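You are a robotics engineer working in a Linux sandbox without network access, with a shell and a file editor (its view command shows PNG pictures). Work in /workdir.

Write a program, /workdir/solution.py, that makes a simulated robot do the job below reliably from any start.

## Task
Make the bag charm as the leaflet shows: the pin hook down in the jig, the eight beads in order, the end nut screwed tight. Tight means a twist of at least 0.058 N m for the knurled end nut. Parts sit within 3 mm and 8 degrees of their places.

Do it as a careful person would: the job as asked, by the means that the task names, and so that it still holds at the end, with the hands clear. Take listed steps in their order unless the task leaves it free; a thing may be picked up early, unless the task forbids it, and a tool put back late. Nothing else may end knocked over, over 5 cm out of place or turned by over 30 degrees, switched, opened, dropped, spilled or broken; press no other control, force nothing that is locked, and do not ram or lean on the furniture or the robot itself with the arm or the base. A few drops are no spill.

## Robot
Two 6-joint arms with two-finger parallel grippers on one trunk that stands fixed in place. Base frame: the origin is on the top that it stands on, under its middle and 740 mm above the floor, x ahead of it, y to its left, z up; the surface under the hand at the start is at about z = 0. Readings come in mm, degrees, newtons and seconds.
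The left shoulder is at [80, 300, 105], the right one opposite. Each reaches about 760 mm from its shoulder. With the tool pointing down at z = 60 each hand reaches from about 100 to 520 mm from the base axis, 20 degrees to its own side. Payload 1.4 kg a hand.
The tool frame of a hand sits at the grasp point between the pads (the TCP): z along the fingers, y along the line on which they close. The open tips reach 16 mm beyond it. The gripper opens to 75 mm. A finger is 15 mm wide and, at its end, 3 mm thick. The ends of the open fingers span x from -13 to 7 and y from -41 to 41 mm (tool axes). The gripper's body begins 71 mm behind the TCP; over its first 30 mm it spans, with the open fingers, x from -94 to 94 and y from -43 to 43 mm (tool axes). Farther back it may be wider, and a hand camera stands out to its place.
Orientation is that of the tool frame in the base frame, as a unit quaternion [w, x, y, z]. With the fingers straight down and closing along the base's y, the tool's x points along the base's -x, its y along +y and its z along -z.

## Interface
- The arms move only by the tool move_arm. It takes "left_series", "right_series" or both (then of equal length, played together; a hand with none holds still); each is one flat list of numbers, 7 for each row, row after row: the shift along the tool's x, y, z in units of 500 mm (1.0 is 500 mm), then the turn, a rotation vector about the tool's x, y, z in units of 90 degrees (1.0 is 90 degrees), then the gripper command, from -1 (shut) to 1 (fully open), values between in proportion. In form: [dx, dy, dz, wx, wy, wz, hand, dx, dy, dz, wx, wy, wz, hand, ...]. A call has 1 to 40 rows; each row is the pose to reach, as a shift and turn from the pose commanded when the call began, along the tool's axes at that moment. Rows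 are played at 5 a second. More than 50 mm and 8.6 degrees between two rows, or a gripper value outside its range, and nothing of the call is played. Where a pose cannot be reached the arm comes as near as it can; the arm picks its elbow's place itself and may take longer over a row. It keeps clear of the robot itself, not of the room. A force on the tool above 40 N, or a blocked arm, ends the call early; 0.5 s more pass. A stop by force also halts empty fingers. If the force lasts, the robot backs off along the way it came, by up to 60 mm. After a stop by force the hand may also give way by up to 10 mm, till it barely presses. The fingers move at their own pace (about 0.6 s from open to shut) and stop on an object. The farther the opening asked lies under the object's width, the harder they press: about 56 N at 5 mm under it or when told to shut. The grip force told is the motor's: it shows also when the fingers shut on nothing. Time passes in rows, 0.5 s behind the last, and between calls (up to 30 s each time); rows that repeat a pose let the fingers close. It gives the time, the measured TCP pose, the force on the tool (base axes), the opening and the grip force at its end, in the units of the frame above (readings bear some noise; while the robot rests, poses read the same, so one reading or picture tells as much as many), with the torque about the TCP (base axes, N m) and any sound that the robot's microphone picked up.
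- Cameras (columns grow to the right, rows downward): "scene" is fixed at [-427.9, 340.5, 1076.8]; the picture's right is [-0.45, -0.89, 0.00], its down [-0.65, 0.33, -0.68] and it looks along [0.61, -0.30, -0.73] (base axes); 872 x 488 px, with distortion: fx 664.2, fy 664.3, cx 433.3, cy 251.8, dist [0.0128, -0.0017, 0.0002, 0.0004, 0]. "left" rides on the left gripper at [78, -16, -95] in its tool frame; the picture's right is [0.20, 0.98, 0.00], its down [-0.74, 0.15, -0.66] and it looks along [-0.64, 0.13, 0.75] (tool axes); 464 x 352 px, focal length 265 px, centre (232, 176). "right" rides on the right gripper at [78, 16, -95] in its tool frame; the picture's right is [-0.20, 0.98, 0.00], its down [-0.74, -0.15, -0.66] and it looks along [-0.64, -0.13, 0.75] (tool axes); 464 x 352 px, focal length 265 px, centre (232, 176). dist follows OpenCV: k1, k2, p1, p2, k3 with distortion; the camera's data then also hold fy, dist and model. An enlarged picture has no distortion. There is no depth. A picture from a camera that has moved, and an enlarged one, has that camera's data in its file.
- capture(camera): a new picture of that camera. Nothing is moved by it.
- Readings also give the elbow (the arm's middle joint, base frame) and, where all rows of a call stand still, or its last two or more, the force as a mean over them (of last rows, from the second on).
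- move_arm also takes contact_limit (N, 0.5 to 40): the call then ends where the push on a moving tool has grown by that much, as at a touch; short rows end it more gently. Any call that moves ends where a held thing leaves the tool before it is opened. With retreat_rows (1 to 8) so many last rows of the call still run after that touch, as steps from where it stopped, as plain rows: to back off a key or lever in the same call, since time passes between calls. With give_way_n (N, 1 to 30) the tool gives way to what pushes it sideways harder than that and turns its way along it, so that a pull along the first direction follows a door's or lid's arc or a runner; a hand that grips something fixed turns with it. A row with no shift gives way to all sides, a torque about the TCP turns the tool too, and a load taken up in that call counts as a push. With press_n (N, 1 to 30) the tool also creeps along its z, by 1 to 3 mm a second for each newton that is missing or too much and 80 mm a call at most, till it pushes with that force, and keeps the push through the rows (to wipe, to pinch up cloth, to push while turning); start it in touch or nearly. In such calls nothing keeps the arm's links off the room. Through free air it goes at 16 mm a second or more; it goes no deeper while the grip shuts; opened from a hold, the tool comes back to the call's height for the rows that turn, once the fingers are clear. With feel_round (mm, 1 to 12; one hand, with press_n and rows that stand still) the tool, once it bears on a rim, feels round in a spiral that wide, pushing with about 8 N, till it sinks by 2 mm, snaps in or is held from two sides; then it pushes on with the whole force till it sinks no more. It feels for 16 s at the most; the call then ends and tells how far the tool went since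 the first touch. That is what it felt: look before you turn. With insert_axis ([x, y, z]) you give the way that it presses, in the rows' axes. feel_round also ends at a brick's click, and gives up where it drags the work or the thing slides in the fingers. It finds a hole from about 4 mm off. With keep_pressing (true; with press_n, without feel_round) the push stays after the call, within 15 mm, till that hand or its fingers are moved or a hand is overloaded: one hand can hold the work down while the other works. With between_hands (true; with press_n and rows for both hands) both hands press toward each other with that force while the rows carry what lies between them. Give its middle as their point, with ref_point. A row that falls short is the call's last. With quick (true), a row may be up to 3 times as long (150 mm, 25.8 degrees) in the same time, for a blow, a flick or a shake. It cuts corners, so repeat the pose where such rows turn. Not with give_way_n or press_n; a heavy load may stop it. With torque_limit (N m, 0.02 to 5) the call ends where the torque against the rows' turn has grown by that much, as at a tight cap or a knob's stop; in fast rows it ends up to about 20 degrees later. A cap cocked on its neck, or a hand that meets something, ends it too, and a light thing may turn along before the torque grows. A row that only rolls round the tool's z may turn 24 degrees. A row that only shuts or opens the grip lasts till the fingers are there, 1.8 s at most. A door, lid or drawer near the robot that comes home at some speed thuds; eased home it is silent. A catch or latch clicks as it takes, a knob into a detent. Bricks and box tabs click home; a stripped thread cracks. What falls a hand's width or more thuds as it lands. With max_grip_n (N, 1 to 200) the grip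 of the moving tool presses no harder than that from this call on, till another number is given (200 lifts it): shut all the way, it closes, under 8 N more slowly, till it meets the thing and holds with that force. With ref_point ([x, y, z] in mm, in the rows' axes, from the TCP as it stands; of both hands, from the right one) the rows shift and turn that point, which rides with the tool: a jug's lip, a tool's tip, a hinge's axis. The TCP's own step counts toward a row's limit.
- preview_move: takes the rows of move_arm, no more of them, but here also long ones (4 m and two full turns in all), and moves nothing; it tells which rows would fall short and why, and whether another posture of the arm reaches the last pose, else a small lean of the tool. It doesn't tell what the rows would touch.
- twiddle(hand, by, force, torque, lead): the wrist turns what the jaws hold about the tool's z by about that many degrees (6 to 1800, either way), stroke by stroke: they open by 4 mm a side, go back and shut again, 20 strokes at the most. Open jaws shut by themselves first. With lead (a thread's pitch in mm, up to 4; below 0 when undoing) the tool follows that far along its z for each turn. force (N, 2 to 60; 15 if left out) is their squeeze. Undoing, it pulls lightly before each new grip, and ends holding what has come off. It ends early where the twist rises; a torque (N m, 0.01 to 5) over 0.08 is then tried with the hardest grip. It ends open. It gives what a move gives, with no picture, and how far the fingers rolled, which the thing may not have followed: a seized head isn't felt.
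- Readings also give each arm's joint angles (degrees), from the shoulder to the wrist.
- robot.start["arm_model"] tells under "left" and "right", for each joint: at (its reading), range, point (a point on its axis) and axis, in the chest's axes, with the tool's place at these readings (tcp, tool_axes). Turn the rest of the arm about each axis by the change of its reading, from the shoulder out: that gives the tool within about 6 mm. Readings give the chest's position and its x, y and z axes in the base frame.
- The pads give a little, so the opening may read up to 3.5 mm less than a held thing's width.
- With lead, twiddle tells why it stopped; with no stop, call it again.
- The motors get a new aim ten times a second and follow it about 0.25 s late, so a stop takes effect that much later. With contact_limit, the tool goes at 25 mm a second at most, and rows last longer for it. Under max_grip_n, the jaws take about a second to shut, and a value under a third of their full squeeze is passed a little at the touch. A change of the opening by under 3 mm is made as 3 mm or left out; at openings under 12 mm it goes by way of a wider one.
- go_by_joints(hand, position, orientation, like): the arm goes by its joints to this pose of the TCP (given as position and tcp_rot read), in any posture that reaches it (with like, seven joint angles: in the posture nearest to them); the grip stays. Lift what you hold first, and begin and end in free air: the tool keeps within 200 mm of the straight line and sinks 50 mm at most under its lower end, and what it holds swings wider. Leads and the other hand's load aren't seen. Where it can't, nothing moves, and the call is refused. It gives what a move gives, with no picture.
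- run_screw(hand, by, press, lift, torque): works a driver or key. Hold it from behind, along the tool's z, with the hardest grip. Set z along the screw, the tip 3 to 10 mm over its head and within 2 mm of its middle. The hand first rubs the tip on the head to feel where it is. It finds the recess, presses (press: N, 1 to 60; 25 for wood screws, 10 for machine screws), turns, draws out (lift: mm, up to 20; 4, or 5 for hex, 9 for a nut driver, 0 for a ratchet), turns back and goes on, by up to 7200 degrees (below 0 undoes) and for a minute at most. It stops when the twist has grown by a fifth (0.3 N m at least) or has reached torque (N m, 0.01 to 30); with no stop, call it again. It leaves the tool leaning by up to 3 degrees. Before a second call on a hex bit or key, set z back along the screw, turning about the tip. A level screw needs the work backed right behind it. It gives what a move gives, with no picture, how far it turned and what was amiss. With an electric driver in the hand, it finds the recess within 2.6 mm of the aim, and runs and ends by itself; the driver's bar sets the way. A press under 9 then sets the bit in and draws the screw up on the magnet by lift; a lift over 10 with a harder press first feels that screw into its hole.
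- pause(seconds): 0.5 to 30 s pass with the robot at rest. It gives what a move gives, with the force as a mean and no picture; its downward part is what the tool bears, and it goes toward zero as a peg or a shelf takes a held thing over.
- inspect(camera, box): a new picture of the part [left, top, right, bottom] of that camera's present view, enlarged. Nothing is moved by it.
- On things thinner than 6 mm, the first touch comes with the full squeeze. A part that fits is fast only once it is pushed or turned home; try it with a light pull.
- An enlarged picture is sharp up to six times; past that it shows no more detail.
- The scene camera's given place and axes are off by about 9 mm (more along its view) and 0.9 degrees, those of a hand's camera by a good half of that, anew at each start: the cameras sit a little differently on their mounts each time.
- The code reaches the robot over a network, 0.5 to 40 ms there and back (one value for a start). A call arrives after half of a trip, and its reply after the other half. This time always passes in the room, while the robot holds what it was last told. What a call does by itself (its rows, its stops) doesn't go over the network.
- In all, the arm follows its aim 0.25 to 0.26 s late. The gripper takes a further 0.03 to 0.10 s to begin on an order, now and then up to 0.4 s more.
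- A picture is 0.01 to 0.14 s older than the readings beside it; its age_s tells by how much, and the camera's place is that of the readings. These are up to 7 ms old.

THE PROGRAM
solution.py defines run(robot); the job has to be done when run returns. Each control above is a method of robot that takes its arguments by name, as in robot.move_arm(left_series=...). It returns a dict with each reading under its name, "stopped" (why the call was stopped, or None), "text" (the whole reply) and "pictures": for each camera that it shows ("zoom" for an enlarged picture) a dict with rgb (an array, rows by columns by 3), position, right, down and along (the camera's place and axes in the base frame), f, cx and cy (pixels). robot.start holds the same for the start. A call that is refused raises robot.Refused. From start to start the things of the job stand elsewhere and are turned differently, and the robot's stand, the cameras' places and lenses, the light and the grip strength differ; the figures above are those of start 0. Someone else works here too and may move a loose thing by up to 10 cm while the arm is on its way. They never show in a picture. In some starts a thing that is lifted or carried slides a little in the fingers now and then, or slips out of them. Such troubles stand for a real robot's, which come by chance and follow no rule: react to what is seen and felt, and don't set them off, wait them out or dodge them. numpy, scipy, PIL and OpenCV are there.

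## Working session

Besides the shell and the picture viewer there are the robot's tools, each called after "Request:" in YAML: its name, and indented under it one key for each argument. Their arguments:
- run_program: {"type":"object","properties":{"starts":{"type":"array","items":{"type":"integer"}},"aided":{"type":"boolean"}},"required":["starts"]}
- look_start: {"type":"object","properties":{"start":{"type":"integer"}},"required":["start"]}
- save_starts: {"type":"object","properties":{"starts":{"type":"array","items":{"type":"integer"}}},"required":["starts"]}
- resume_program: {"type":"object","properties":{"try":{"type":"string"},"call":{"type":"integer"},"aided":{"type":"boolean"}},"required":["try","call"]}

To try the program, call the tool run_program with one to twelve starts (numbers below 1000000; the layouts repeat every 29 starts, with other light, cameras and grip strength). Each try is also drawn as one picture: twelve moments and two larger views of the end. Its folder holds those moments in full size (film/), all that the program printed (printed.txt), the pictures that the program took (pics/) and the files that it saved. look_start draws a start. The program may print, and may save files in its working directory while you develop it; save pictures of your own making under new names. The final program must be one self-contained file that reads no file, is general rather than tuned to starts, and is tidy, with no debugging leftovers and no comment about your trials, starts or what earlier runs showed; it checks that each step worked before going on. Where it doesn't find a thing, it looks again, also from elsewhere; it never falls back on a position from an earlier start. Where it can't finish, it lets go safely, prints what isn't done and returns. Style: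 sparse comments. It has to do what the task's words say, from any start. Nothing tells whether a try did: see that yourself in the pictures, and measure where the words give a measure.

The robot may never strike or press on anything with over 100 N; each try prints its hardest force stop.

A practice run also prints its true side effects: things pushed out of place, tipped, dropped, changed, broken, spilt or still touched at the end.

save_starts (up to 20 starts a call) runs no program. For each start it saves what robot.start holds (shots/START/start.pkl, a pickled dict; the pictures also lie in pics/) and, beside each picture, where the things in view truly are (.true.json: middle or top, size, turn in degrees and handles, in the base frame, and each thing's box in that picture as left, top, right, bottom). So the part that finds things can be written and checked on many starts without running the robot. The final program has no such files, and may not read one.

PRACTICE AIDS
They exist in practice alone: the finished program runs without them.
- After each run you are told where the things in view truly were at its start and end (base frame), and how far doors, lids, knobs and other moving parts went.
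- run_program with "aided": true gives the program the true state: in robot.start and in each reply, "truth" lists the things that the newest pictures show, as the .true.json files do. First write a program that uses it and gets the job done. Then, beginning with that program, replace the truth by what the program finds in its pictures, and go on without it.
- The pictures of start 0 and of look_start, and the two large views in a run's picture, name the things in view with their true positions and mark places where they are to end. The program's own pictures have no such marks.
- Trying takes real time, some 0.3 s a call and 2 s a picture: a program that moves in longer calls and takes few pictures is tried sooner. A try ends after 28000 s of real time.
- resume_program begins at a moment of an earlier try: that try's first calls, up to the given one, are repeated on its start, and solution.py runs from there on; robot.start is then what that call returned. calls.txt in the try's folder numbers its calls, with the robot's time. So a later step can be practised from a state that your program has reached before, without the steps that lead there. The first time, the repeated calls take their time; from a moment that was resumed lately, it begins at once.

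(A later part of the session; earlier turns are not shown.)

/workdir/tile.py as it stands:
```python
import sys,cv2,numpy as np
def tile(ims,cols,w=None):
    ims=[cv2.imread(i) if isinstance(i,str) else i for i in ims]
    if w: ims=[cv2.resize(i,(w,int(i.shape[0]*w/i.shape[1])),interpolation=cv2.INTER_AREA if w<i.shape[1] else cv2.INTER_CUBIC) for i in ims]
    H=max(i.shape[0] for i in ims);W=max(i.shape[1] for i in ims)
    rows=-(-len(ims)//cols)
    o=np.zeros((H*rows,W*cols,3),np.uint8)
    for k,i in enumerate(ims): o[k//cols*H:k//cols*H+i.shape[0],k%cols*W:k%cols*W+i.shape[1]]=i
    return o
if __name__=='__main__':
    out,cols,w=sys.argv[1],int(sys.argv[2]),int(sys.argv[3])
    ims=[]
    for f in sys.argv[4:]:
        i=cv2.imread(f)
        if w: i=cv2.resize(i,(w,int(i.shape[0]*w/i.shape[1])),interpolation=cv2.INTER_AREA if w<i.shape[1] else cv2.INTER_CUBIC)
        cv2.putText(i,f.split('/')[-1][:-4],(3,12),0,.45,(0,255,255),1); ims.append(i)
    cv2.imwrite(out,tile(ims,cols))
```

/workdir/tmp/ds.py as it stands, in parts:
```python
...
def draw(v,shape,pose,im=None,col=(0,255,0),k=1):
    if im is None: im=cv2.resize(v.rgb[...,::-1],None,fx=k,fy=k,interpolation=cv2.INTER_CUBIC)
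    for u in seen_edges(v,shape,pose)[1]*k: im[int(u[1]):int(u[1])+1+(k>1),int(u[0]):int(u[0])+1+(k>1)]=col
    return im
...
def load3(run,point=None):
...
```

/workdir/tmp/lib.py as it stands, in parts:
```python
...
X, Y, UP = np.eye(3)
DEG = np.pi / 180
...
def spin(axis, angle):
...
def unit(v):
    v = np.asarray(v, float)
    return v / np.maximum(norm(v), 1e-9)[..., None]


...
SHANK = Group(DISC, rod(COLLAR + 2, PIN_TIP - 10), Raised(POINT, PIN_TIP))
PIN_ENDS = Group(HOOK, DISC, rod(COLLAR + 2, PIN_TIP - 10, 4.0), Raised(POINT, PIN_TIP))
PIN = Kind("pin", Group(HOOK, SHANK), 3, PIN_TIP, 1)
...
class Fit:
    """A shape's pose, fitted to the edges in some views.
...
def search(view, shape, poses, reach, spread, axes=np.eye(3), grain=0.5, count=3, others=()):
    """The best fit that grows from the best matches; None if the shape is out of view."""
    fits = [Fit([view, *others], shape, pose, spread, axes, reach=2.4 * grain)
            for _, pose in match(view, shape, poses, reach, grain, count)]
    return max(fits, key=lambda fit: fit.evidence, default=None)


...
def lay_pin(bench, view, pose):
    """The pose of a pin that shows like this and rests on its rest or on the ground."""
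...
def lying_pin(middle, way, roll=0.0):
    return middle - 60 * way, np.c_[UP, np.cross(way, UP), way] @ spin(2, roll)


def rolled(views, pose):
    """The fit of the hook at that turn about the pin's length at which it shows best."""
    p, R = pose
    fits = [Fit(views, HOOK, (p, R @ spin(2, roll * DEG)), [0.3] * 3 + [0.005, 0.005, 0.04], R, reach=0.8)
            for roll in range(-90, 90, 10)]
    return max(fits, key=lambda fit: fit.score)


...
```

View /workdir/tmp/o.png

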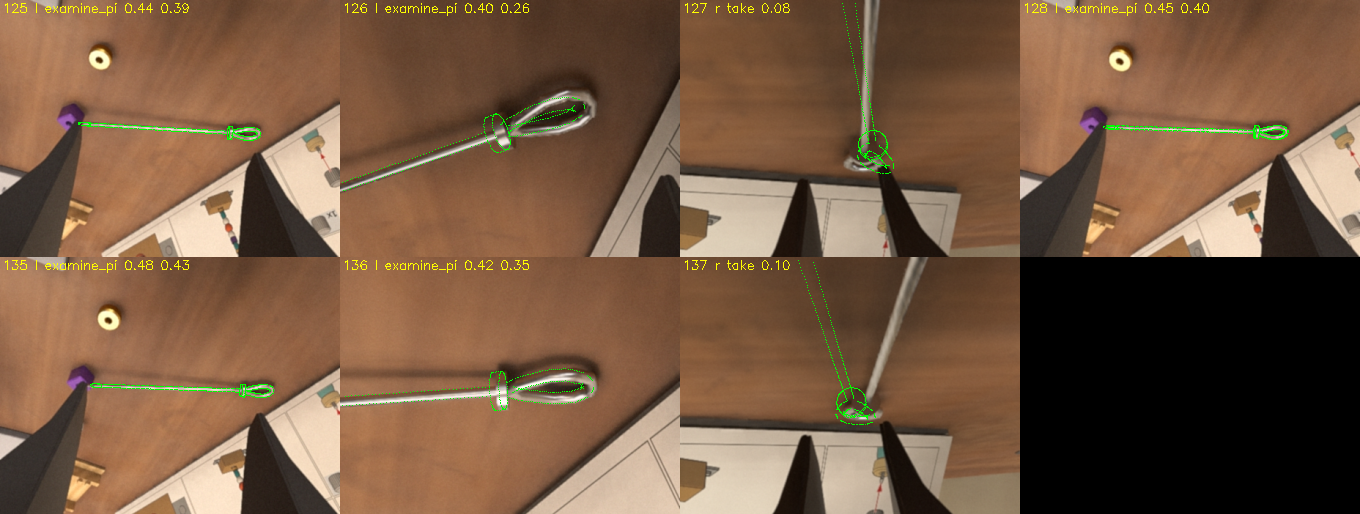

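```bash
cd /workdir && cat src/find.py
```

```text
# ---------------------------------------------------------- finding things

def resting_poses(kind, p):
    if kind.square:
        return upright_poses(kind, p)
    slants = [(0, 0)] + [(tilt, yaw) for tilt, step in ((25, 60), (50, 36), (70, 30)) for yaw in range(0, 360, step)]
    return [(p, spin(2, yaw * DEG) @ spin(1, tilt * DEG)) for tilt, yaw in slants + [(90, y) for y in range(0, 180, 15)]]


def lowest(kind, pose):
    return pose[0][2] + (kind.shape.points @ pose[1][2]).min()


def levelled(kind, R):
    """The axes, set exactly upright or lying where they nearly are."""
    z = R[:, 2]
    if kind.square:
        z = R[:, np.abs(R[2]).argmax()]
    flat = min((np.sign(z[2]) * UP, unit(z * [1, 1, 0])), key=lambda way: -way @ z)
    return turn(np.cross(z, flat)) @ R if flat @ z > np.cos(6 * DEG) else R


def settle(bench, view, kind, pose):
    """Slides a pose along the line of sight until the part rests on what lies under it."""
    p, R = pose[0], levelled(kind, pose[1])
    ray = unit(p - view.eye)
    options = {level: p + ray * (level - lowest(kind, (p, R))) / ray[2] for level in (0, REST_TOP, BOARD_TOP, JIG_TOP)}
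    level = min(options, key=lambda z: norm(options[z] - p) + 40 * (bench.ground(options[z]) != z))
    return options[level], R


def has_colour(view, kind, pose):
    """Whether what shows inside the part's outline is coloured like it."""
    p, R = pose
    rim = trace(outline(p + kind.shape.points @ R.T, view.eye), 2.0)[0]
    points = np.concatenate([p + share * (rim - p) for share in (0.25, 0.5, 0.7, 0.85)])
    points = points[view.inside(view.project(points)) & ~view.covered(points)]
    if len(points) < 10:
        return False
    colours = sample(view.colours(), view.project(points))
    if kind is NUT:
        return all(bead_coloured(colours, name).mean() < 0.25 for name in ("teal", "purple", "orange", "pink", "green", "gold"))
    if kind.name == "white":
        return (is_tint(colours, "grey", 0.25) & (colours[:, 0] > 0)).mean() > 0.35
    return bead_coloured(colours, kind.name).mean() > (0.1 if kind.name == "gold" else 0.25)


def knurling(view, kind, pose):
    """How plainly the nut's ribs show at this pose, up to 1."""
    if kind is not NUT:
        return 0.0
    _, uv, normals, _ = seen_edges(view, KNURL, pose)
    return np.sum(sample(edge_field(view, 1), uv) * doubled(normals)) / (len(uv) + 10) if len(uv) else 0.0


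def is_shown(view, kind, fit):
    least = 0.27 if knurling(view, kind, fit.pose) > 0.53 else {"nut": 0.41, "white": 0.4, "gold": 0.33}.get(kind.name, 0.25)
    return fit.score > least and fit.shown > 0.5 and fit.one_sided < 0.55 and has_colour(view, kind, fit.pose)


def recognise(bench, view, kind, place, reach, count=5):
    """The fit of a resting part near a place, or None; count poses are tried besides the upright one."""
    grain = max(0.5, 1.2 * view.depth(place) / view.f)
    poses, tipped = resting_poses(kind, place), Group(kind.shape, KNURL) if kind is NUT else kind.shape
    matches = match(view, kind.shape, poses[:1], reach, grain) + match(view, tipped, poses[1:], reach, grain, count)
    fits = [Fit([view], kind.shape, pose, [6, 6, 6, 0.25, 0.25, 0.25], reach=2.4 * grain) for _, pose in matches]
    fits = [fit for fit in fits if is_shown(view, kind, fit) and -12 < lowest(kind, fit.pose) - bench.ground(fit.p) < 14]
    if not fits:
        return None
    best = max(fits, key=lambda fit: fit.evidence + 5 * (abs(fit.R[2, 2]) > 0.99) + 50 * knurling(view, kind, fit.pose))
    best.p, best.R = settle(bench, view, kind, best.pose)
    return best


def hole_contrast(view, part, direction):
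    """How much the middle of a part's face differs from the rest of that face."""
    face, axes = part.p + direction * part.kind.height / 2, axes_along(direction)
    colours = view.colours()
    core, rest = (sample(colours, view.project(face + np.concatenate([ring(r, 0, 16) for r in radii]) @ axes.T))
                  for radii in ((0.6, 1.3, 2.0), (4.0, 5.0)))
    return float(np.percentile(norm(core - np.median(rest, 0)), 70) - np.median(norm(rest - np.median(rest, 0))))


def find_hole(bench, part, view):
    """Turns the nut's or the cube's axes so that the hole opens at its lower end."""
    x, y, z = part.R.T
    faces = sorted([x, y, z, -x, -y, -z] if part.kind.square else [z, -z], key=lambda face: -face[2])
    for _ in range(4):
        for face in list(faces):
            centre = part.p + face * part.kind.height / 2
            if (face @ unit(view.eye - centre) > 0.3 and bench.sight(view.eye, centre, [], [part], 3.0) > 0.15
                    and not view.covered(centre[None])[0]):
                holed = hole_contrast(view, part, face) > 0.2
                faces = [face] if holed else [f for f in faces if f @ face < 0.5 and (f @ face > -0.5 or not part.kind.square)]
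                if all(abs(f @ faces[0]) > 0.5 for f in faces) and len(faces) < (3 if part.kind.square else 2):
                    across = min((x, y, z), key=lambda axis: abs(axis @ faces[0]))
                    part.R = np.c_[across, np.cross(-faces[0], across), -faces[0]]
                    return
        open_faces = [f for f in faces if f[2] > -0.5]
        face = max(open_faces or faces, key=lambda f: bench.sight(part.p + 200 * unit(f + UP), part.p + 8 * f, [], [part], 3.0))
        arm = bench.look(part.p + 8 * face, lambda way: 2 * np.minimum(way @ face, 0.7), without=[part], skip=3.0)
        view = bench.close_up(arm, part.p, 22)
        fit = search(view, part.kind.shape, [part.pose], 8, [4, 4, 4, 0.03, 0.03, 0.03])
        if fit:
            view.slide(part.p - fit.p)
    raise Trouble(f"the hole of the {part.kind.name} part was not seen")


def slanting(tried):
    """The merit of looking down at half a right angle, from another side than before."""
    return lambda way: -2 * np.abs(way[:, 2] - 0.7) - sum(np.maximum(way @ other - 0.6, 0) * 3 for other in tried)


def examine(bench, part):
    """Looks at a resting part from near and corrects its pose; tells whether it is there."""
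    tried, found, one_way = [], [], part.kind.square or part.kind is NUT
    while len(tried) < 2 + bool(found) and all(fit.score < (0.4 if one_way else 0.58) for fit, _ in found):
        view = bench.close_up(bench.look(part.p, slanting(tried), without=[part]), part.p, 28)
        tried.append(unit(view.eye - part.p))
        fit = recognise(bench, view, part.kind, part.p, 12, 24)
        if fit:
            found.append((fit, view))
    if found:
        fit, view = max(found, key=lambda pair: pair[0].score)
        part.p, part.R = fit.pose
        if one_way:
            find_hole(bench, part, view)
    return bool(found)


def on_an_edge(bench, place):
    """Whether a place is on the outline of a fixture or of the clutter, where spots show that are no parts."""
    outlines = [to_box((place - p) @ R, 0, 0.0, np.array([*boxes[0][2:4], 999])) for (p, R), boxes in bench.fixtures()]
    return np.abs(outlines).min() < 7 or Mosaic.at(bench.clutter, place) < 20 or to_feet(place) < 8


def candidates(bench, kind, views, near):
    """Places where the views show something that may be this part and is not yet accounted for."""
    masks = [bench.hidden(view) for view in views]
    blobs = np.reshape([view.on_level(uv, 12) for view, mask in zip(views, masks)
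                        for name, uv, _ in colour_blobs(view, mask) if name == kind.name], (-1, 3))
    blobs = [np.median(blobs[members], 0) for members in clusters(blobs, 15, 6)] if len(blobs) else []
    spots = sorted(Mosaic(views, masks, 13).spots(120), key=lambda spot: on_an_edge(bench, spot))
    x, y = grid([-64, -21, 21, 64], [-40, 0, 40])
    cells = [place for p, R in bench.boards for place in p + np.c_[x, y, 0 * x + 19] @ R.T]
    things, fresh = [part.p for part in bench.parts], []
    for place in blobs + spots + cells:
        above = place[None] * [1, 1, 0] + 20 * UP
        if (all(norm(place[:2] - p[:2]) > 15 for p in things) and min(norm(place - shoulder(side)) for side in SIDE) < 740
                and bench.distance(above, bench.parts + bench.boards)[0] > 2):
            things.append(place)
            fresh.append(place)
    if near is not None:
        fresh.sort(key=lambda place: norm(place[:2] - near[:2]) > 130)
    return fresh[:12] + [place for place in fresh[12:] if bench.ground(place) == BOARD_TOP or kind is NUT][:30]


def hunt(bench, kind, views, near, moves):
    """Checks the candidates in close-ups, first from the scene camera, then from up to moves places of an arm."""
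    places = candidates(bench, kind, views, near)
    for move in range(moves + 1):
        if not places:
            break
        try:
            camera = bench.look(places[0], slanting([]), (240, 300, 370), skip=15.0) if move else bench.scene
        except Trouble:
            places.pop(0)
            continue
        whole = bench.zoom(camera, (0, 0), 1)
        hidden, checked = bench.hidden(whole), [0]
        for number, place in enumerate(places):
            uv = whole.project(place)
            if whole.inside(uv, 25) and not hidden[int(uv[1]), int(uv[0])] and (not move or norm(place - whole.eye) < 400):
                checked.append(number)
                fit = recognise(bench, bench.close_up(camera, place, 40), kind, place, 24)
                if fit and all(norm(fit.p - part.p) > 12 for part in bench.parts):
                    bench.parts.append(Part(kind, fit.pose))
                    return bench.parts[-1]
        places = [place for number, place in enumerate(places) if not move or number not in checked]
    return None


def fresh_views(bench, near):
    """Yields ever wider sets of views: around the place where a thing was lost, then of the whole table."""
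    if near is None:
        yield bench.views
    else:
        views = []
        for _ in range(3):
            arm = bench.look(near, slanting([unit(view.eye - near) for view in views]), (300, 370), skip=30.0)
            views.append(bench.capture(arm))
        yield views
    for poses in (OUTSKIRTS, SURVEY + OUTSKIRTS):
        views = list(look_round(bench, poses))
        yield views + scene_tiles(bench)


def find_part(bench, kind, near=None):
    for views in fresh_views(bench, near):
        part = hunt(bench, kind, views, near, 5)
        if part:
            return part
    raise Trouble(f"a {kind.name} part was not found")


def lay_pin(bench, view, pose):
    """The pose of a pin that shows like this and rests on its rest or on the ground."""
    p, R = pose
    uv = view.project(np.array([p, p + PIN_TIP * R[:, 2]]))
    ends = view.on_level(uv, PIN_RESTING)
    if bench.rest is None or to_fixture(ends.mean(0) * [1, 1, 0], bench.rest, REST_BOXES[:1]) > 0:
        ends = np.array([view.on_level(at, bench.ground(view.on_level(at, 10)) + r) for at, r in zip(uv, (6, 1.3))])
    return ends[0], turn(np.cross(R[:, 2], unit(ends[1] - ends[0]))) @ R


def lying_pin(middle, way, roll=0.0):
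    return middle - 60 * way, np.c_[UP, np.cross(way, UP), way] @ spin(2, roll)


def rolled(views, pose):
    """The fit of the hook at that turn about the pin's length at which it shows best."""
    p, R = pose
    fits = [Fit(views, HOOK, (p, R @ spin(2, roll * DEG)), [0.3] * 3 + [0.005, 0.005, 0.04], R, reach=0.8)
            for roll in range(-90, 90, 10)]
    return max(fits, key=lambda fit: fit.score)


def examine_pin(bench, middle, way):
    """Looks for the pin about a place, along a direction either way; notes its pose and tells whether it is there."""
    tried = []
    poses = [lying_pin(middle, spin(2, yaw * DEG) @ way * sense, roll)
             for yaw in np.arange(-6, 7, 1.5) for sense in (-1, 1) for roll in (0, np.pi / 2)]
    for _ in range(2):
        arm = bench.look(middle, lambda ways: slanting(tried)(ways) - np.abs(ways @ way), (300, 370), [bench.pin], 12.0)
        whole = bench.close_up(arm, middle, 120)
        tried.append(unit(whole.eye - middle))
        fits = [search(whole, shape, poses, 40, [6, 6, 6, 0.05, 0.05, 0.05], grain=0.7, count=5) for shape in (PIN.shape, PIN_ENDS)]
        if None in fits:
            continue
        p, R = lay_pin(bench, whole, max(fits, key=lambda fit: fit.score).pose)
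        arm = bench.look(p, lambda ways: slanting([])(ways) - 2 * np.abs(ways @ R[:, 2] + 0.4), without=[bench.pin], skip=12.0)
        near = bench.close_up(arm, p, 40)
        for reach in (12, 28):
            fit = search(near, SHANK, [(p, R)], reach, [3, 3, 3, 0.003, 0.01, 0.01], R[:, [2, 0, 1]])
            hook = fit and rolled([near], fit.pose)
            if hook and min(hook.score, fit.score) > 0.25 and abs(hook.R[:, 1] @ unit(near.eye - p)) > 0.2:
                bench.pin = Pin(lay_pin(bench, near, hook.pose))
                return True
    return False


def streaks(bench, views):
    """The middles and directions of thin straight streaks on the table, the plainest first."""
    found = []
    for view in views:
        mosaic = Mosaic([view], [bench.hidden(view)], 4)
        odd = mosaic.oddness() * cv2.erode(mosaic.seen.astype(np.uint8), np.ones((5, 5)))
        free = to_fixture(mosaic.places, bench.jig, JIG_BOXES) > 10
        found += mosaic.rectangles(odd * free, np.array([60, 2.6]), 3)
    lines = []
    for score, (p, R) in sorted(found, key=lambda line: -line[0]):
        if score > 0.04 and all(norm(across(p - q, way)) > 15 or abs(R[:, 0] @ way) < 0.98 for q, way in lines):
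            lines.append((p + 4 * UP, R[:, 0]))
    return lines


def find_pin(bench, near=None):
    if bench.pin is not None:
        near = bench.pin.at(60)
        if examine_pin(bench, near, unit(bench.pin.R[:, 2] * [1, 1, 0])):
            return
    elif near is None and bench.rest is not None:
        near = bench.rest[0] + PIN_RESTING * UP
        if examine_pin(bench, near, bench.rest[1][:, 0]):
            return
    bench.pin = None
    for views in fresh_views(bench, near):
        if any(examine_pin(bench, *line) for line in streaks(bench, views)[:4]):
            return
    raise Trouble("the pin was not found")
```

```bash
cd /workdir && cat src/shapes.py; sed -n '/def load3/,$p' tmp/ds.py
```

```text
# ------------------------------------------------- shapes and their fitting

HOLE = 3.1


def ring(radius, z, count=72):
    a = np.arange(count) * 2 * np.pi / count
    return np.c_[radius * np.cos(a), radius * np.sin(a), np.full(count, z)]


def rectangle(half_x, half_y, z, x=0.0):
    return np.array([(x + s * half_x, t * half_y, z) for s, t in ((-1, -1), (1, -1), (1, 1), (-1, 1))], float)


def trace(corners, gap, closed=True):
    """Evenly spaced points and directions along a line through corners."""
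    corners = np.r_[corners, corners[:1]] if closed else np.asarray(corners, float)
    steps = np.diff(corners, axis=0)
    length = np.r_[0, np.cumsum(norm(steps))]
    count = max(2, int(length[-1] / gap))
    at = (np.arange(count) + 0.5) / count * length[-1]
    i = np.searchsorted(length, at) - 1
    return corners[i] + unit(steps[i]) * (at - length[i])[:, None], unit(steps[i])


def outline(points, eye):
    """The corners of a convex body's outline as seen from the eye."""
    v = (points - eye) @ axes_along(unit(points.mean(0) - eye))
    hull = cv2.convexHull((1e3 * v[:, :2] / v[:, 2:]).astype(np.float32), returnPoints=False)
    return points[hull.ravel()]


class Solid:
    """A convex body with lines on its faces, given as (corners, normal of the face; None on a round side)."""

    def __init__(self, points, lines, gap):
        self.points, self.gap = points, gap
        self.lines = [(*trace(corners, gap), normal) for corners, normal in lines]

    def edges(self, eye):
        parts = [trace(outline(self.points, eye), self.gap)]
        for points, directions, normal in self.lines:
            facing = np.sum(unit(eye - points) * (unit(points * [1, 1, 0]) if normal is None else normal), -1) > 0.15
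            parts.append((points[facing], directions[facing]))
        return [np.concatenate(part) for part in zip(*parts)]


class Wire:
    """A round wire along corners, with a radius at each."""

    def __init__(self, corners, radii, gap):
        self.points, self.directions = trace(corners, gap, closed=False)
        length = np.r_[0, np.cumsum(norm(np.diff(corners, axis=0)))]
        at = (np.arange(len(self.points)) + 0.5) / len(self.points) * length[-1]
        self.radii = np.interp(at, length, np.broadcast_to(radii, len(length)))[:, None]

    def edges(self, eye):
        aside = unit(np.cross(self.directions, eye - self.points)) * self.radii
        return np.r_[self.points + aside, self.points - aside], np.r_[self.directions, self.directions]


class Ribs:
    """Lines along the axis on the side of a cylinder that faces the eye."""

    def __init__(self, radius, half_height):
        self.points = np.concatenate([ring(radius, z, 36) for z in np.linspace(-half_height, half_height, 6)])

    def edges(self, eye):
        facing = np.sum(unit(eye - self.points) * unit(self.points * [1, 1, 0]), -1)
        points = self.points[facing >= min(0.35, facing.max())]
        return points, np.tile(UP, (len(points), 1))


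class Group:
    def __init__(self, *shapes):
        self.shapes = shapes

    def edges(self, eye):
        return [np.concatenate(part) for part in zip(*(shape.edges(eye) for shape in self.shapes))]


class Raised:
    def __init__(self, shape, by):
        self.shape, self.by = shape, by * UP

    def edges(self, eye):
        points, directions = self.shape.edges(eye - self.by)
        return points + self.by, directions


class Stack:
    """Solids at heights on one axis, seen from above; those from the blank one on only hide the others."""

    def __init__(self, levels, blank=None):
        self.levels, self.blank = levels, blank

    def edges(self, eye):
        parts = []
        for number, (solid, height) in enumerate(self.levels[:self.blank]):
            points, directions = Raised(solid, height).edges(eye)
            shown = np.ones(len(points), bool)
            for cover, level in self.levels[number + 1:number + 3]:
                rim = outline(cover.points + level * UP, eye) - eye
                sides = (points - eye) @ np.cross(rim, np.roll(rim, 1, 0)).T
                shown &= (sides > 0).any(1) & (sides < 0).any(1)
            parts.append((points[shown], directions[shown]))
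        return [np.concatenate(part) for part in zip(*parts)]


def turned_part(profile, holes=(-1, 1)):
    """A body of revolution from its upper half's (radius, height) pairs, ending at the flat's rim."""
    flat, top = profile[-1]
    points = np.concatenate([ring(r, s * z) for r, z in profile for s in (-1, 1)])
    lines = [(ring(flat, s * top), s * UP) for s in (-1, 1)] + [(ring(HOLE, s * top), s * UP) for s in holes]
    if len(profile) == 2:
        lines += [(ring(profile[0][0], s * profile[0][1]), None) for s in (-1, 1)]
    return Solid(points, lines, 0.9)


def ball(radius, flat, half_height):
    angles = np.linspace(0, np.arccos(flat / radius), 12)
    return turned_part([(radius * np.cos(a), half_height * np.sin(a) / np.sin(angles[-1])) for a in angles])


def barrel(radius, flat, half_height):
    return turned_part([(radius - (radius - flat) * s * s, s * half_height) for s in np.linspace(0, 1, 8)])


def cube(half, chamfer):
    faces = [spin(0, k * np.pi / 2) for k in range(4)] + [spin(1, s * np.pi / 2) for s in (-1, 1)]
    lines = [(rectangle(half - chamfer, half - chamfer, half) @ R.T, R @ UP) for R in faces]
    return Solid(np.concatenate([corners for corners, _ in lines]), lines, 0.9)


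def block(half_x, half_y, height, gap, marks=()):
    top = rectangle(half_x, half_y, height)
    return Solid(np.r_[top, top * [1, 1, 0]], [(corners, UP) for corners in (top, *marks)], gap)


class Kind:
    def __init__(self, name, shape, width, height, count):
        self.name, self.shape, self.count = name, shape, count
        self.width, self.height = width, height
        self.square = name in ("purple", "green")


KINDS = {kind.name: kind for kind in (
    Kind("gold", turned_part([(9, 3.3), (7.85, 4.5)]), 18, 9, 2),
    Kind("teal", barrel(8.45, 6.5, 10), 17, 20, 2),
    Kind("white", ball(10, 5.5, 9), 20, 18, 2),
    Kind("orange", ball(12.4, 6.25, 11.55), 25, 23, 1),
    Kind("purple", cube(8.5, 1.0), 17, 17, 1),
    Kind("nut", turned_part([(7.55, 6.35), (6.35, 7.6)], holes=()), 15, 15, 1),
    Kind("pink", ball(10, 5.5, 9), 20, 18, 1),
    Kind("green", cube(8.5, 1.0), 17, 17, 1),
    Kind("black", barrel(8.45, 6.5, 10), 17, 20, 1))}
ORDER = ["gold", "teal", "white", "orange", "white", "purple", "teal", "gold"]
NUT, KNURL = KINDS["nut"], Ribs(7.5, 5.0)

BOARD_TOP, JIG_TOP, REST_TOP = 10.0, 33.5, 6.0
BOARD_HALF, JIG_HALF, REST_HALF = np.array([[85.0, 60.0], [39.9, 24.9], [65.0, 20.0]])
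BOARD = block(*BOARD_HALF, BOARD_TOP, 5.0)
JIG = block(*JIG_HALF, JIG_TOP, 1.5, [rectangle(9.35, 3.0, JIG_TOP)])
REST = block(*REST_HALF, REST_TOP, 2.5)
LYING_FLAT = [8, 8, 0.01, 1e-4, 1e-4, 0.15]

# the pin's origin lies under its collar, its z runs to the tip and its x across the hook
COLLAR, PIN_TIP, HOOK_END, PIN_RESTING = 3.0, 146.5, -28.0, 21.5
LOOP = np.array([(1.2, 0, -1.5), (3.5, 0, -4.2), (7, 0, -14), (7, 0, -20.6), (4, 0, -25.1), (0, 0, -26.25)])
HOOK = Wire(np.r_[LOOP, LOOP[-2::-1] * [-1, 1, 1]], 1.8, 0.6)
DISC = Solid(np.r_[ring(6, 0), ring(6, COLLAR)], [(ring(6, 0), -UP), (ring(6, COLLAR), UP)], 0.6)
POINT = Solid(np.r_[ring(1.5, -10), ring(1.5, -2.5), ring(0.45, 0)], [], 0.25)


def rod(low, high, gap=1.2):
    return Wire(np.array([low, high])[:, None] * UP, 1.5, gap)


SHANK = Group(DISC, rod(COLLAR + 2, PIN_TIP - 10), Raised(POINT, PIN_TIP))
PIN_ENDS = Group(HOOK, DISC, rod(COLLAR + 2, PIN_TIP - 10, 4.0), Raised(POINT, PIN_TIP))
PIN = Kind("pin", Group(HOOK, SHANK), 3, PIN_TIP, 1)
FINGER = np.array([(-0.2, -2, -0.9), (-11, -2, -0.9), (0.5, -2, -14), (-22.5, -2, -14), (0, -0.1, 0), (0, 1, 0),
                   (-0.1, 1.2, -0.9), (1, 2.8, -14), (-21, 2.8, -14), (-11, 1.2, -0.9)])


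def behind_fingers(eye, points, pose, opening):
    """Which points the fingers or body of a hand at this pose hide from the eye."""
    p, R = pose
    eye, points = (eye - p) @ R, (points - p) @ R
    hidden = np.zeros(len(points), bool)
    for sign, out in itertools.product((-1, 1), (0.4, 2, 5, 9, 14, 20)):
        share = (sign * (opening / 2 + out) - eye[1]) / (points[:, 1] - eye[1] + 1e-9)
        x, _, z = (eye + share[:, None] * (points - eye)).T
        thick = np.interp(z, [-60, -8, 16], [30, 6, 3])
        hidden |= ((share > 0) & (share < 1) & (z < 17) & (z > -70) & (out < thick)
                   & (x < 7.5 - 0.06 * z) & (x > np.interp(z, [-60, -30, 17], [-70, -41, -5])))
    share = (-62 - eye[2]) / (points[:, 2] - eye[2] + 1e-9)
    x, y, _ = (eye + share[:, None] * (points - eye)).T
    return hidden | ((share > 0) & (share < 1) & (x < 14) & (x > -95) & (np.abs(y) < 50))


def seen_edges(view, shape, pose):
    """World points of a shape's visible edges, their picture positions and normals there."""
    p, R = pose
    points, directions = shape.edges((view.eye - p) @ R)
    points, directions = p + points @ R.T, directions @ R.T
    uv = view.project(points)
    along = unit(view.project(points + 0.1 * directions) - uv)
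    keep = view.inside(uv, 3) & ~view.covered(points)
    return points[keep], uv[keep], along[keep] @ [[0, 1], [-1, 0]], keep.mean()


def edge_field(view, shrink):
    """Edge direction as a doubled-angle vector of up to unit length, at a lower resolution."""
    if shrink not in view.fields:
        image = view.rgb.astype(np.float32)
        if shrink > 1:
            image = cv2.resize(image, None, fx=1 / shrink, fy=1 / shrink, interpolation=cv2.INTER_AREA)
        image = cv2.GaussianBlur(image, (0, 0), 0.8 if shrink > 1 else 1.1)
        light = image.mean(2, keepdims=True) + 30
        dx, dy = (cv2.Sobel(image, -1, *order) / (8 * light) for order in ((1, 0), (0, 1)))
        xx, yy, xy = (dx * dx).sum(2), (dy * dy).sum(2), (dx * dy).sum(2)
        view.fields[shrink] = np.stack([xx - yy, 2 * xy], -1) / (xx + yy + 0.035 ** 2)[..., None]
    return view.fields[shrink]


def doubled(normals):
    return np.c_[normals[:, 0] ** 2 - normals[:, 1] ** 2, 2 * normals[:, 0] * normals[:, 1]]


def match(view, shape, poses, reach, grain=0.5, count=3):
    """The best of these poses, each slid across the view by up to reach; grain is mm a cell."""
    if view.depth(poses[0][0]) < 30:
        return []
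    scale = view.f / view.depth(poses[0][0])
    shrink = max(1, int(round(grain * scale)))
    r = int(np.ceil(reach * scale / shrink))
    field = np.pad(edge_field(view, shrink), ((r, r + 1), (r, r + 1), (0, 0)))
    windows = np.lib.stride_tricks.sliding_window_view(field, (2 * r + 1, 2 * r + 1), (0, 1))
    found = []
    for p, R in poses:
        _, uv, normals, _ = seen_edges(view, shape, (p, R))
        if len(uv) < 12:
            continue
        column, row = (uv / shrink).astype(int).T
        scores = np.einsum("nc,ncij->ij", doubled(normals).astype(np.float32), windows[row, column]) / (len(uv) + 25)
        i, j = np.unravel_index(scores.argmax(), scores.shape)
        ray = view.ray(view.project(p) + shrink * np.array([j - r, i - r]))
        found.append((float(scores[i, j]), (view.eye + ray * norm(p - view.eye), R)))
    return sorted(found, key=lambda f: -f[0])[:count]


def edge_offsets(view, uv, normals, reach):
    """How far along each normal the likeliest edge lies, and how clear it is (0 to 1)."""
    if "smooth" not in view.fields:
        view.fields["smooth"] = cv2.GaussianBlur(view.rgb.astype(np.float32), (0, 0), 0.7)
    step = max(0.5, reach / 12)
    steps = np.arange(-int(reach / step) - 2, int(reach / step) + 3) * step
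    across = normals @ [[0, 1], [-1, 0]]
    at = uv[:, None, None] + steps[:, None, None] * normals[:, None, None] + np.array([[-1.5], [0], [1.5]]) * across[:, None, None]
    profile = sample(view.fields["smooth"], at).mean(2)
    slope = norm(profile[:, 2:] - profile[:, :-2]) / (2 * step) / (profile.mean((1, 2))[:, None] + 30)
    before, middle, after = slope[:, :-2], slope[:, 1:-1], slope[:, 2:]
    clear = middle ** 2 / (middle ** 2 + 0.03 ** 2) * ((middle >= before) & (middle > after))
    pick = (clear * middle ** 0.3 * np.exp(-(steps[2:-2] / reach) ** 2)).argmax(1)
    a, b, c = (v[np.arange(len(uv)), pick] for v in (before, middle, after))
    return steps[2:-2][pick] + step * np.clip(0.5 * (a - c) / (a - 2 * b + c - 1e-9), -0.5, 0.5), clear[np.arange(len(uv)), pick]


class Fit:
    """A shape's pose, fitted to the edges in some views.

    It is held to the prior pose by spread: shifts and turns along and about the given axes.
    """

    def __init__(self, views, shape, pose, spread, axes=np.eye(3), prior=None, reach=1.2):
        self.p, self.R = pose
        prior = pose if prior is None else prior
        hold = np.kron(np.eye(2), axes.T) / np.asarray(spread, float)[:, None]
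        for share in (1, 1, 0.6, 0.4, 0.25, 0.2, 0.2):
            rows, wants = [hold], [-hold @ np.r_[self.p - prior[0], rotvec(self.R @ prior[1].T)]]
            support, facings, self.shown = [], [np.zeros((10, 2))], 0.0
            for view in views:
                points, uv, normals, shown = seen_edges(view, shape, self.pose)
                if len(points) < 8:
                    continue
                scale = view.f / view.depth(points)
                span = max(2.0, reach * share * scale.mean())
                offset, clear = edge_offsets(view, uv, normals, span)
                push = normals @ view.axes[:, :2].T - np.sum(normals * (uv - view.centre), 1)[:, None] / view.f * view.axes[:, 2]
                weight = np.sqrt(clear / (1 + (offset / (0.35 * span)) ** 2)) / max(1.0, 0.12 * scale.mean())
                rows.append(np.c_[push, np.cross(points - self.p, push)] * (scale * weight)[:, None])
                wants.append(offset * weight)
                facing = np.sum(sample(edge_field(view, 1), uv + offset[:, None] * normals) * doubled(normals), 1)
                support.append(np.maximum(facing, 0) * np.exp(-(offset / max(1.0, 0.2 * scale.mean())) ** 2))
                facings.append(doubled(normals))
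                self.shown = max(self.shown, shown)
            rows = np.concatenate(rows)
            self.doubt = np.linalg.inv(rows.T @ rows)
            change = self.doubt @ (rows.T @ np.concatenate(wants))
            self.p, self.R = self.p + change[:3], turn(change[3:]) @ self.R
        support = np.concatenate([np.zeros(10)] + support)
        self.one_sided = norm(support @ np.concatenate(facings)) / (support.sum() + 1e-9)
        self.score, self.evidence = support.mean(), (support - 0.3).sum()

    @property
    def pose(self):
        return self.p, self.R


def search(view, shape, poses, reach, spread, axes=np.eye(3), grain=0.5, count=3, others=()):
    """The best fit that grows from the best matches; None if the shape is out of view."""
    fits = [Fit([view, *others], shape, pose, spread, axes, reach=2.4 * grain)
            for _, pose in match(view, shape, poses, reach, grain, count)]
    return max(fits, key=lambda fit: fit.evidence, default=None)
def load3(run,point=None):
    D=pickle.load(open(glob.glob('/workdir/runs/'+run.replace('_','_start'))[0]+'/log.pkl','rb'))
    b=Bench(types.SimpleNamespace(start=D['start'])); cams={c.side:c for c in b.cameras}; V=[]
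    restore(b,D['state'] if point is None else [s for n,s in D['points'] if n==point][-1])
    for e in D['log']:
        v=View.__new__(View); v.camera=cams[e['side']]; v.table=e['table']; v.rgb=cv2.imdecode(e['png'],1); v.f=e['f']; v.centre=e['centre']; v.size=np.array(v.rgb.shape[1::-1]); v.joints=e['joints']; v.fields={}
        v.hands=[(cams[s],q,o) for s,q,o in e['hands']]; v.update(); v.e=e; v.tag=e['tag']; V.append(v)
    b.D=D
    return b,V
def wides(V): return [v for v in V if v.tag=='scene_tiles'][:9]+[v for v in V if v.tag=='look_round' and v.f<300]
```

```bash
cd /workdir/tmp && cat > t31.py <<'E'
from ds import *
b,V=load3('028_11','traced0')
print(b.pin.p,b.pin.R[:,2])
p0,R0=np.array([295.7,238,6]),b.pin.R
ims=[]
for n in (125,126,128,135,136,138,139,143,144,158,159):
    v=V[n]; print(n,v.tag,v.camera.side,v.eye.round(),v.f.__round__())
for n in (127,137,140,145,146,160,161):
    v=V[n]
    poses=[(p0,spin(2,y*DEG)@R0) for y in np.arange(-15,15.1,1.5)]
    fit=search(v,PIN.shape,poses,14,[4,4,4,.03,.03,.03],count=4)
    p,R=lay_pin(b,v,fit.pose)
    print(n,v.camera.side,v.eye.round(),fit.p,fit.R[:,2],'%.2f'%fit.score,'|',p,R[:,2])
    ims.append(draw(v,PIN.shape,fit.pose))
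cv2.imwrite('o.png',cv2.resize(np.vstack([np.hstack(ims[:4]),np.hstack(ims[4:]+[ims[0]*0])]),None,fx=.72,fy=.72,interpolation=cv2.INTER_AREA))
E
python t31.py
```

```text
[292.23 240.53   6.15] [ 0.31 -0.95 -0.  ]
125 examine_pin left [122. 110. 233.] 435
126 examine_pin left [166. 255. 148.] 832
128 examine_pin left [127. 115. 225.] 431
135 examine_pin left [129. 108. 224.] 428
136 examine_pin left [111. 212. 152.] 1019
138 examine_pin left [ 99. 112. 187.] 425
139 examine_pin left [ 63. 208. 187.] 1275
143 examine_pin left [222. 362. 223.] 430
144 examine_pin left [144. 372. 226.] 1283
158 examine_pin left [147.  74. 225.] 428
159 examine_pin left [145. 299. 182.] 1028
127 right [359.  51.  85.] [291.94 238.01   7.93] [ 0.28 -0.96  0.01] 0.32 | [290.25 242.7    6.  ] [ 0.27 -0.96 -0.03]
137 right [371.  52.  69.] [289.5  244.34   6.59] [ 0.26 -0.97  0.01] 0.33 | [288.73 246.17   6.  ] [ 0.24 -0.97 -0.03]
140 left [279. 195. 182.] [294.21 239.41   3.23] [ 0.28 -0.96  0.07] 0.34 | [293.98 238.72   6.  ] [ 0.3  -0.95 -0.03]
145 right [346.  58.  97.] [293.18 237.55   7.74] [ 0.29 -0.96  0.03] 0.41 | [292.14 241.03   6.  ] [ 0.29 -0.96 -0.03]
146 right [334.  78.  72.] [292.89 231.19  13.15] [ 0.29 -0.96  0.02] 0.34 | [287.84 249.73   6.  ] [ 0.3  -0.95 -0.03]
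160 left [279. 196. 183.] [293.46 238.17   6.21] [ 0.29 -0.95  0.07] 0.41 | [293.47 238.22   6.  ] [ 0.31 -0.95 -0.03]
161 left [271. 211. 153.] [294.11 240.55  -1.48] [ 0.31 -0.95 -0.06] 0.43 | [292.98 239.12   6.  ] [ 0.3  -0.95 -0.03]
```

View /workdir/tmp/o.png

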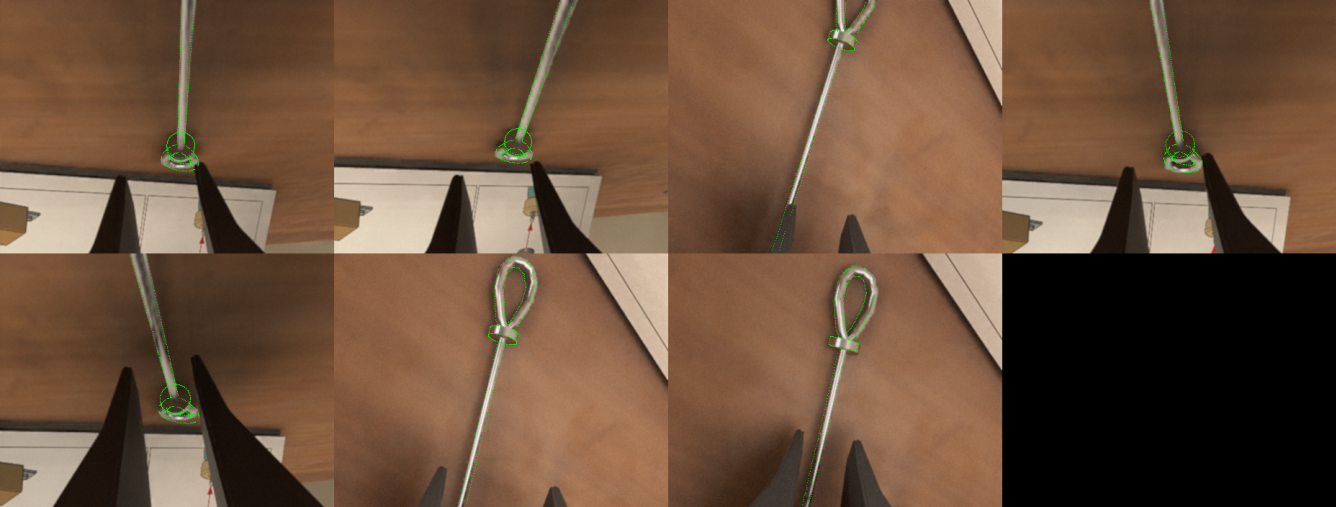

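```bash
cd /workdir/tmp && cat > t32.py <<'E'
from ds import *
b,V=load3('028_11','traced0')
middle=np.array([313.8,181.7,4.]); way=unit([.33,-.94,0])
for a,c in ((125,126),(135,136),(138,139),(143,144),(158,159)):
    whole,near=V[a],V[c]
    poses = [lying_pin(middle, spin(2, yaw * DEG) @ way * sense, roll) for yaw in np.arange(-6, 7, 1.5) for sense in (-1, 1) for roll in (0, np.pi / 2)]
    fits = [search(whole, shape, poses, 40, [6, 6, 6, 0.05, 0.05, 0.05], grain=0.7, count=5) for shape in (PIN.shape, PIN_ENDS)]
    p,R=lay_pin(b,whole,max(fits,key=lambda f:f.score).pose)
    fit = search(near, SHANK, [(p, R)], 12, [3, 3, 3, 0.003, 0.01, 0.01], R[:, [2, 0, 1]])
    hook=rolled([near],fit.pose)
    print(a,p,R[:,2],'| shank',lay_pin(b,near,fit.pose)[1][:,2],'%.2f'%fit.score,'| hook',*[x[...,2] if x.ndim>1 else x for x in lay_pin(b,near,hook.pose)],'%.2f'%hook.score)
E
python t32.py
```

```text
125 [296.28 238.06   6.  ] [ 0.38 -0.92 -0.03] | shank [ 0.37 -0.93 -0.03] 0.40 | hook [297.21 235.05   6.  ] [ 0.37 -0.93 -0.03] 0.27
135 [295.81 238.01   6.  ] [ 0.39 -0.92 -0.03] | shank [ 0.41 -0.91 -0.03] 0.42 | hook [298.25 236.71   6.  ] [ 0.41 -0.91 -0.03] 0.34
138 [297.24 237.01   6.  ] [ 0.42 -0.91 -0.03] | shank [ 0.41 -0.91 -0.03] 0.44 | hook [295.43 237.16   6.  ] [ 0.42 -0.91 -0.03] 0.35
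143 [296.1  237.53   6.  ] [ 0.3  -0.95 -0.03] | shank [ 0.29 -0.96 -0.03] 0.20 | hook [291.01 240.13   6.  ] [ 0.29 -0.96 -0.03] 0.28
158 [296.68 237.6    6.  ] [ 0.39 -0.92 -0.03] | shank [ 0.39 -0.92 -0.03] 0.17 | hook [291.79 238.87   6.  ] [ 0.39 -0.92 -0.03] 0.24
```

```bash
cd /workdir/tmp && cat > t33.py <<'E'
from ds import *
b,V=load3('028_11','traced0')
print([(p.kind.name,p.p.round()) for p in b.parts])
p0=np.array([294,238.5,6]); 
for tz in (-.03,.08,.15):
    w=unit([.3,-.95,tz]); R=np.c_[unit(np.cross(w,UP)),np.cross(w,unit(np.cross(w,UP))),w]
    f=Fit([V[125],V[135],V[143],V[158]],PIN.shape,(p0,R),[5,5,5,.1,.1,.1],reach=3); print(f.p,f.R[:,2],f.score)
cv2.imwrite('o.png',np.hstack([V[n].rgb[...,::-1] for n in (125,143,158)]))
E
python t33.py
```

```text
[('teal', array([410.,  98.,  10.])), ('teal', array([ 314., -110.,   10.])), ('purple', array([340.,  94.,   9.])), ('orange', array([697.,  41.,  11.])), ('pink', array([544.,  38.,  19.])), ('green', array([106.,  38.,  18.])), ('white', array([696., -62.,  19.])), ('white', array([  5., -91.,   9.])), ('gold', array([271., 105.,   4.])), ('gold', array([288., -10.,   5.])), ('black', array([161., -22.,  20.])), ('nut', array([439., -82.,   8.]))]
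[295.35 238.03   5.41] [ 0.3  -0.95 -0.04] 0.2845257320567897
[294.17 239.14   6.18] [ 0.29 -0.95  0.09] 0.30755979834392466
[293.74 238.72   6.22] [ 0.3  -0.95  0.13] 0.23734164048077563
```

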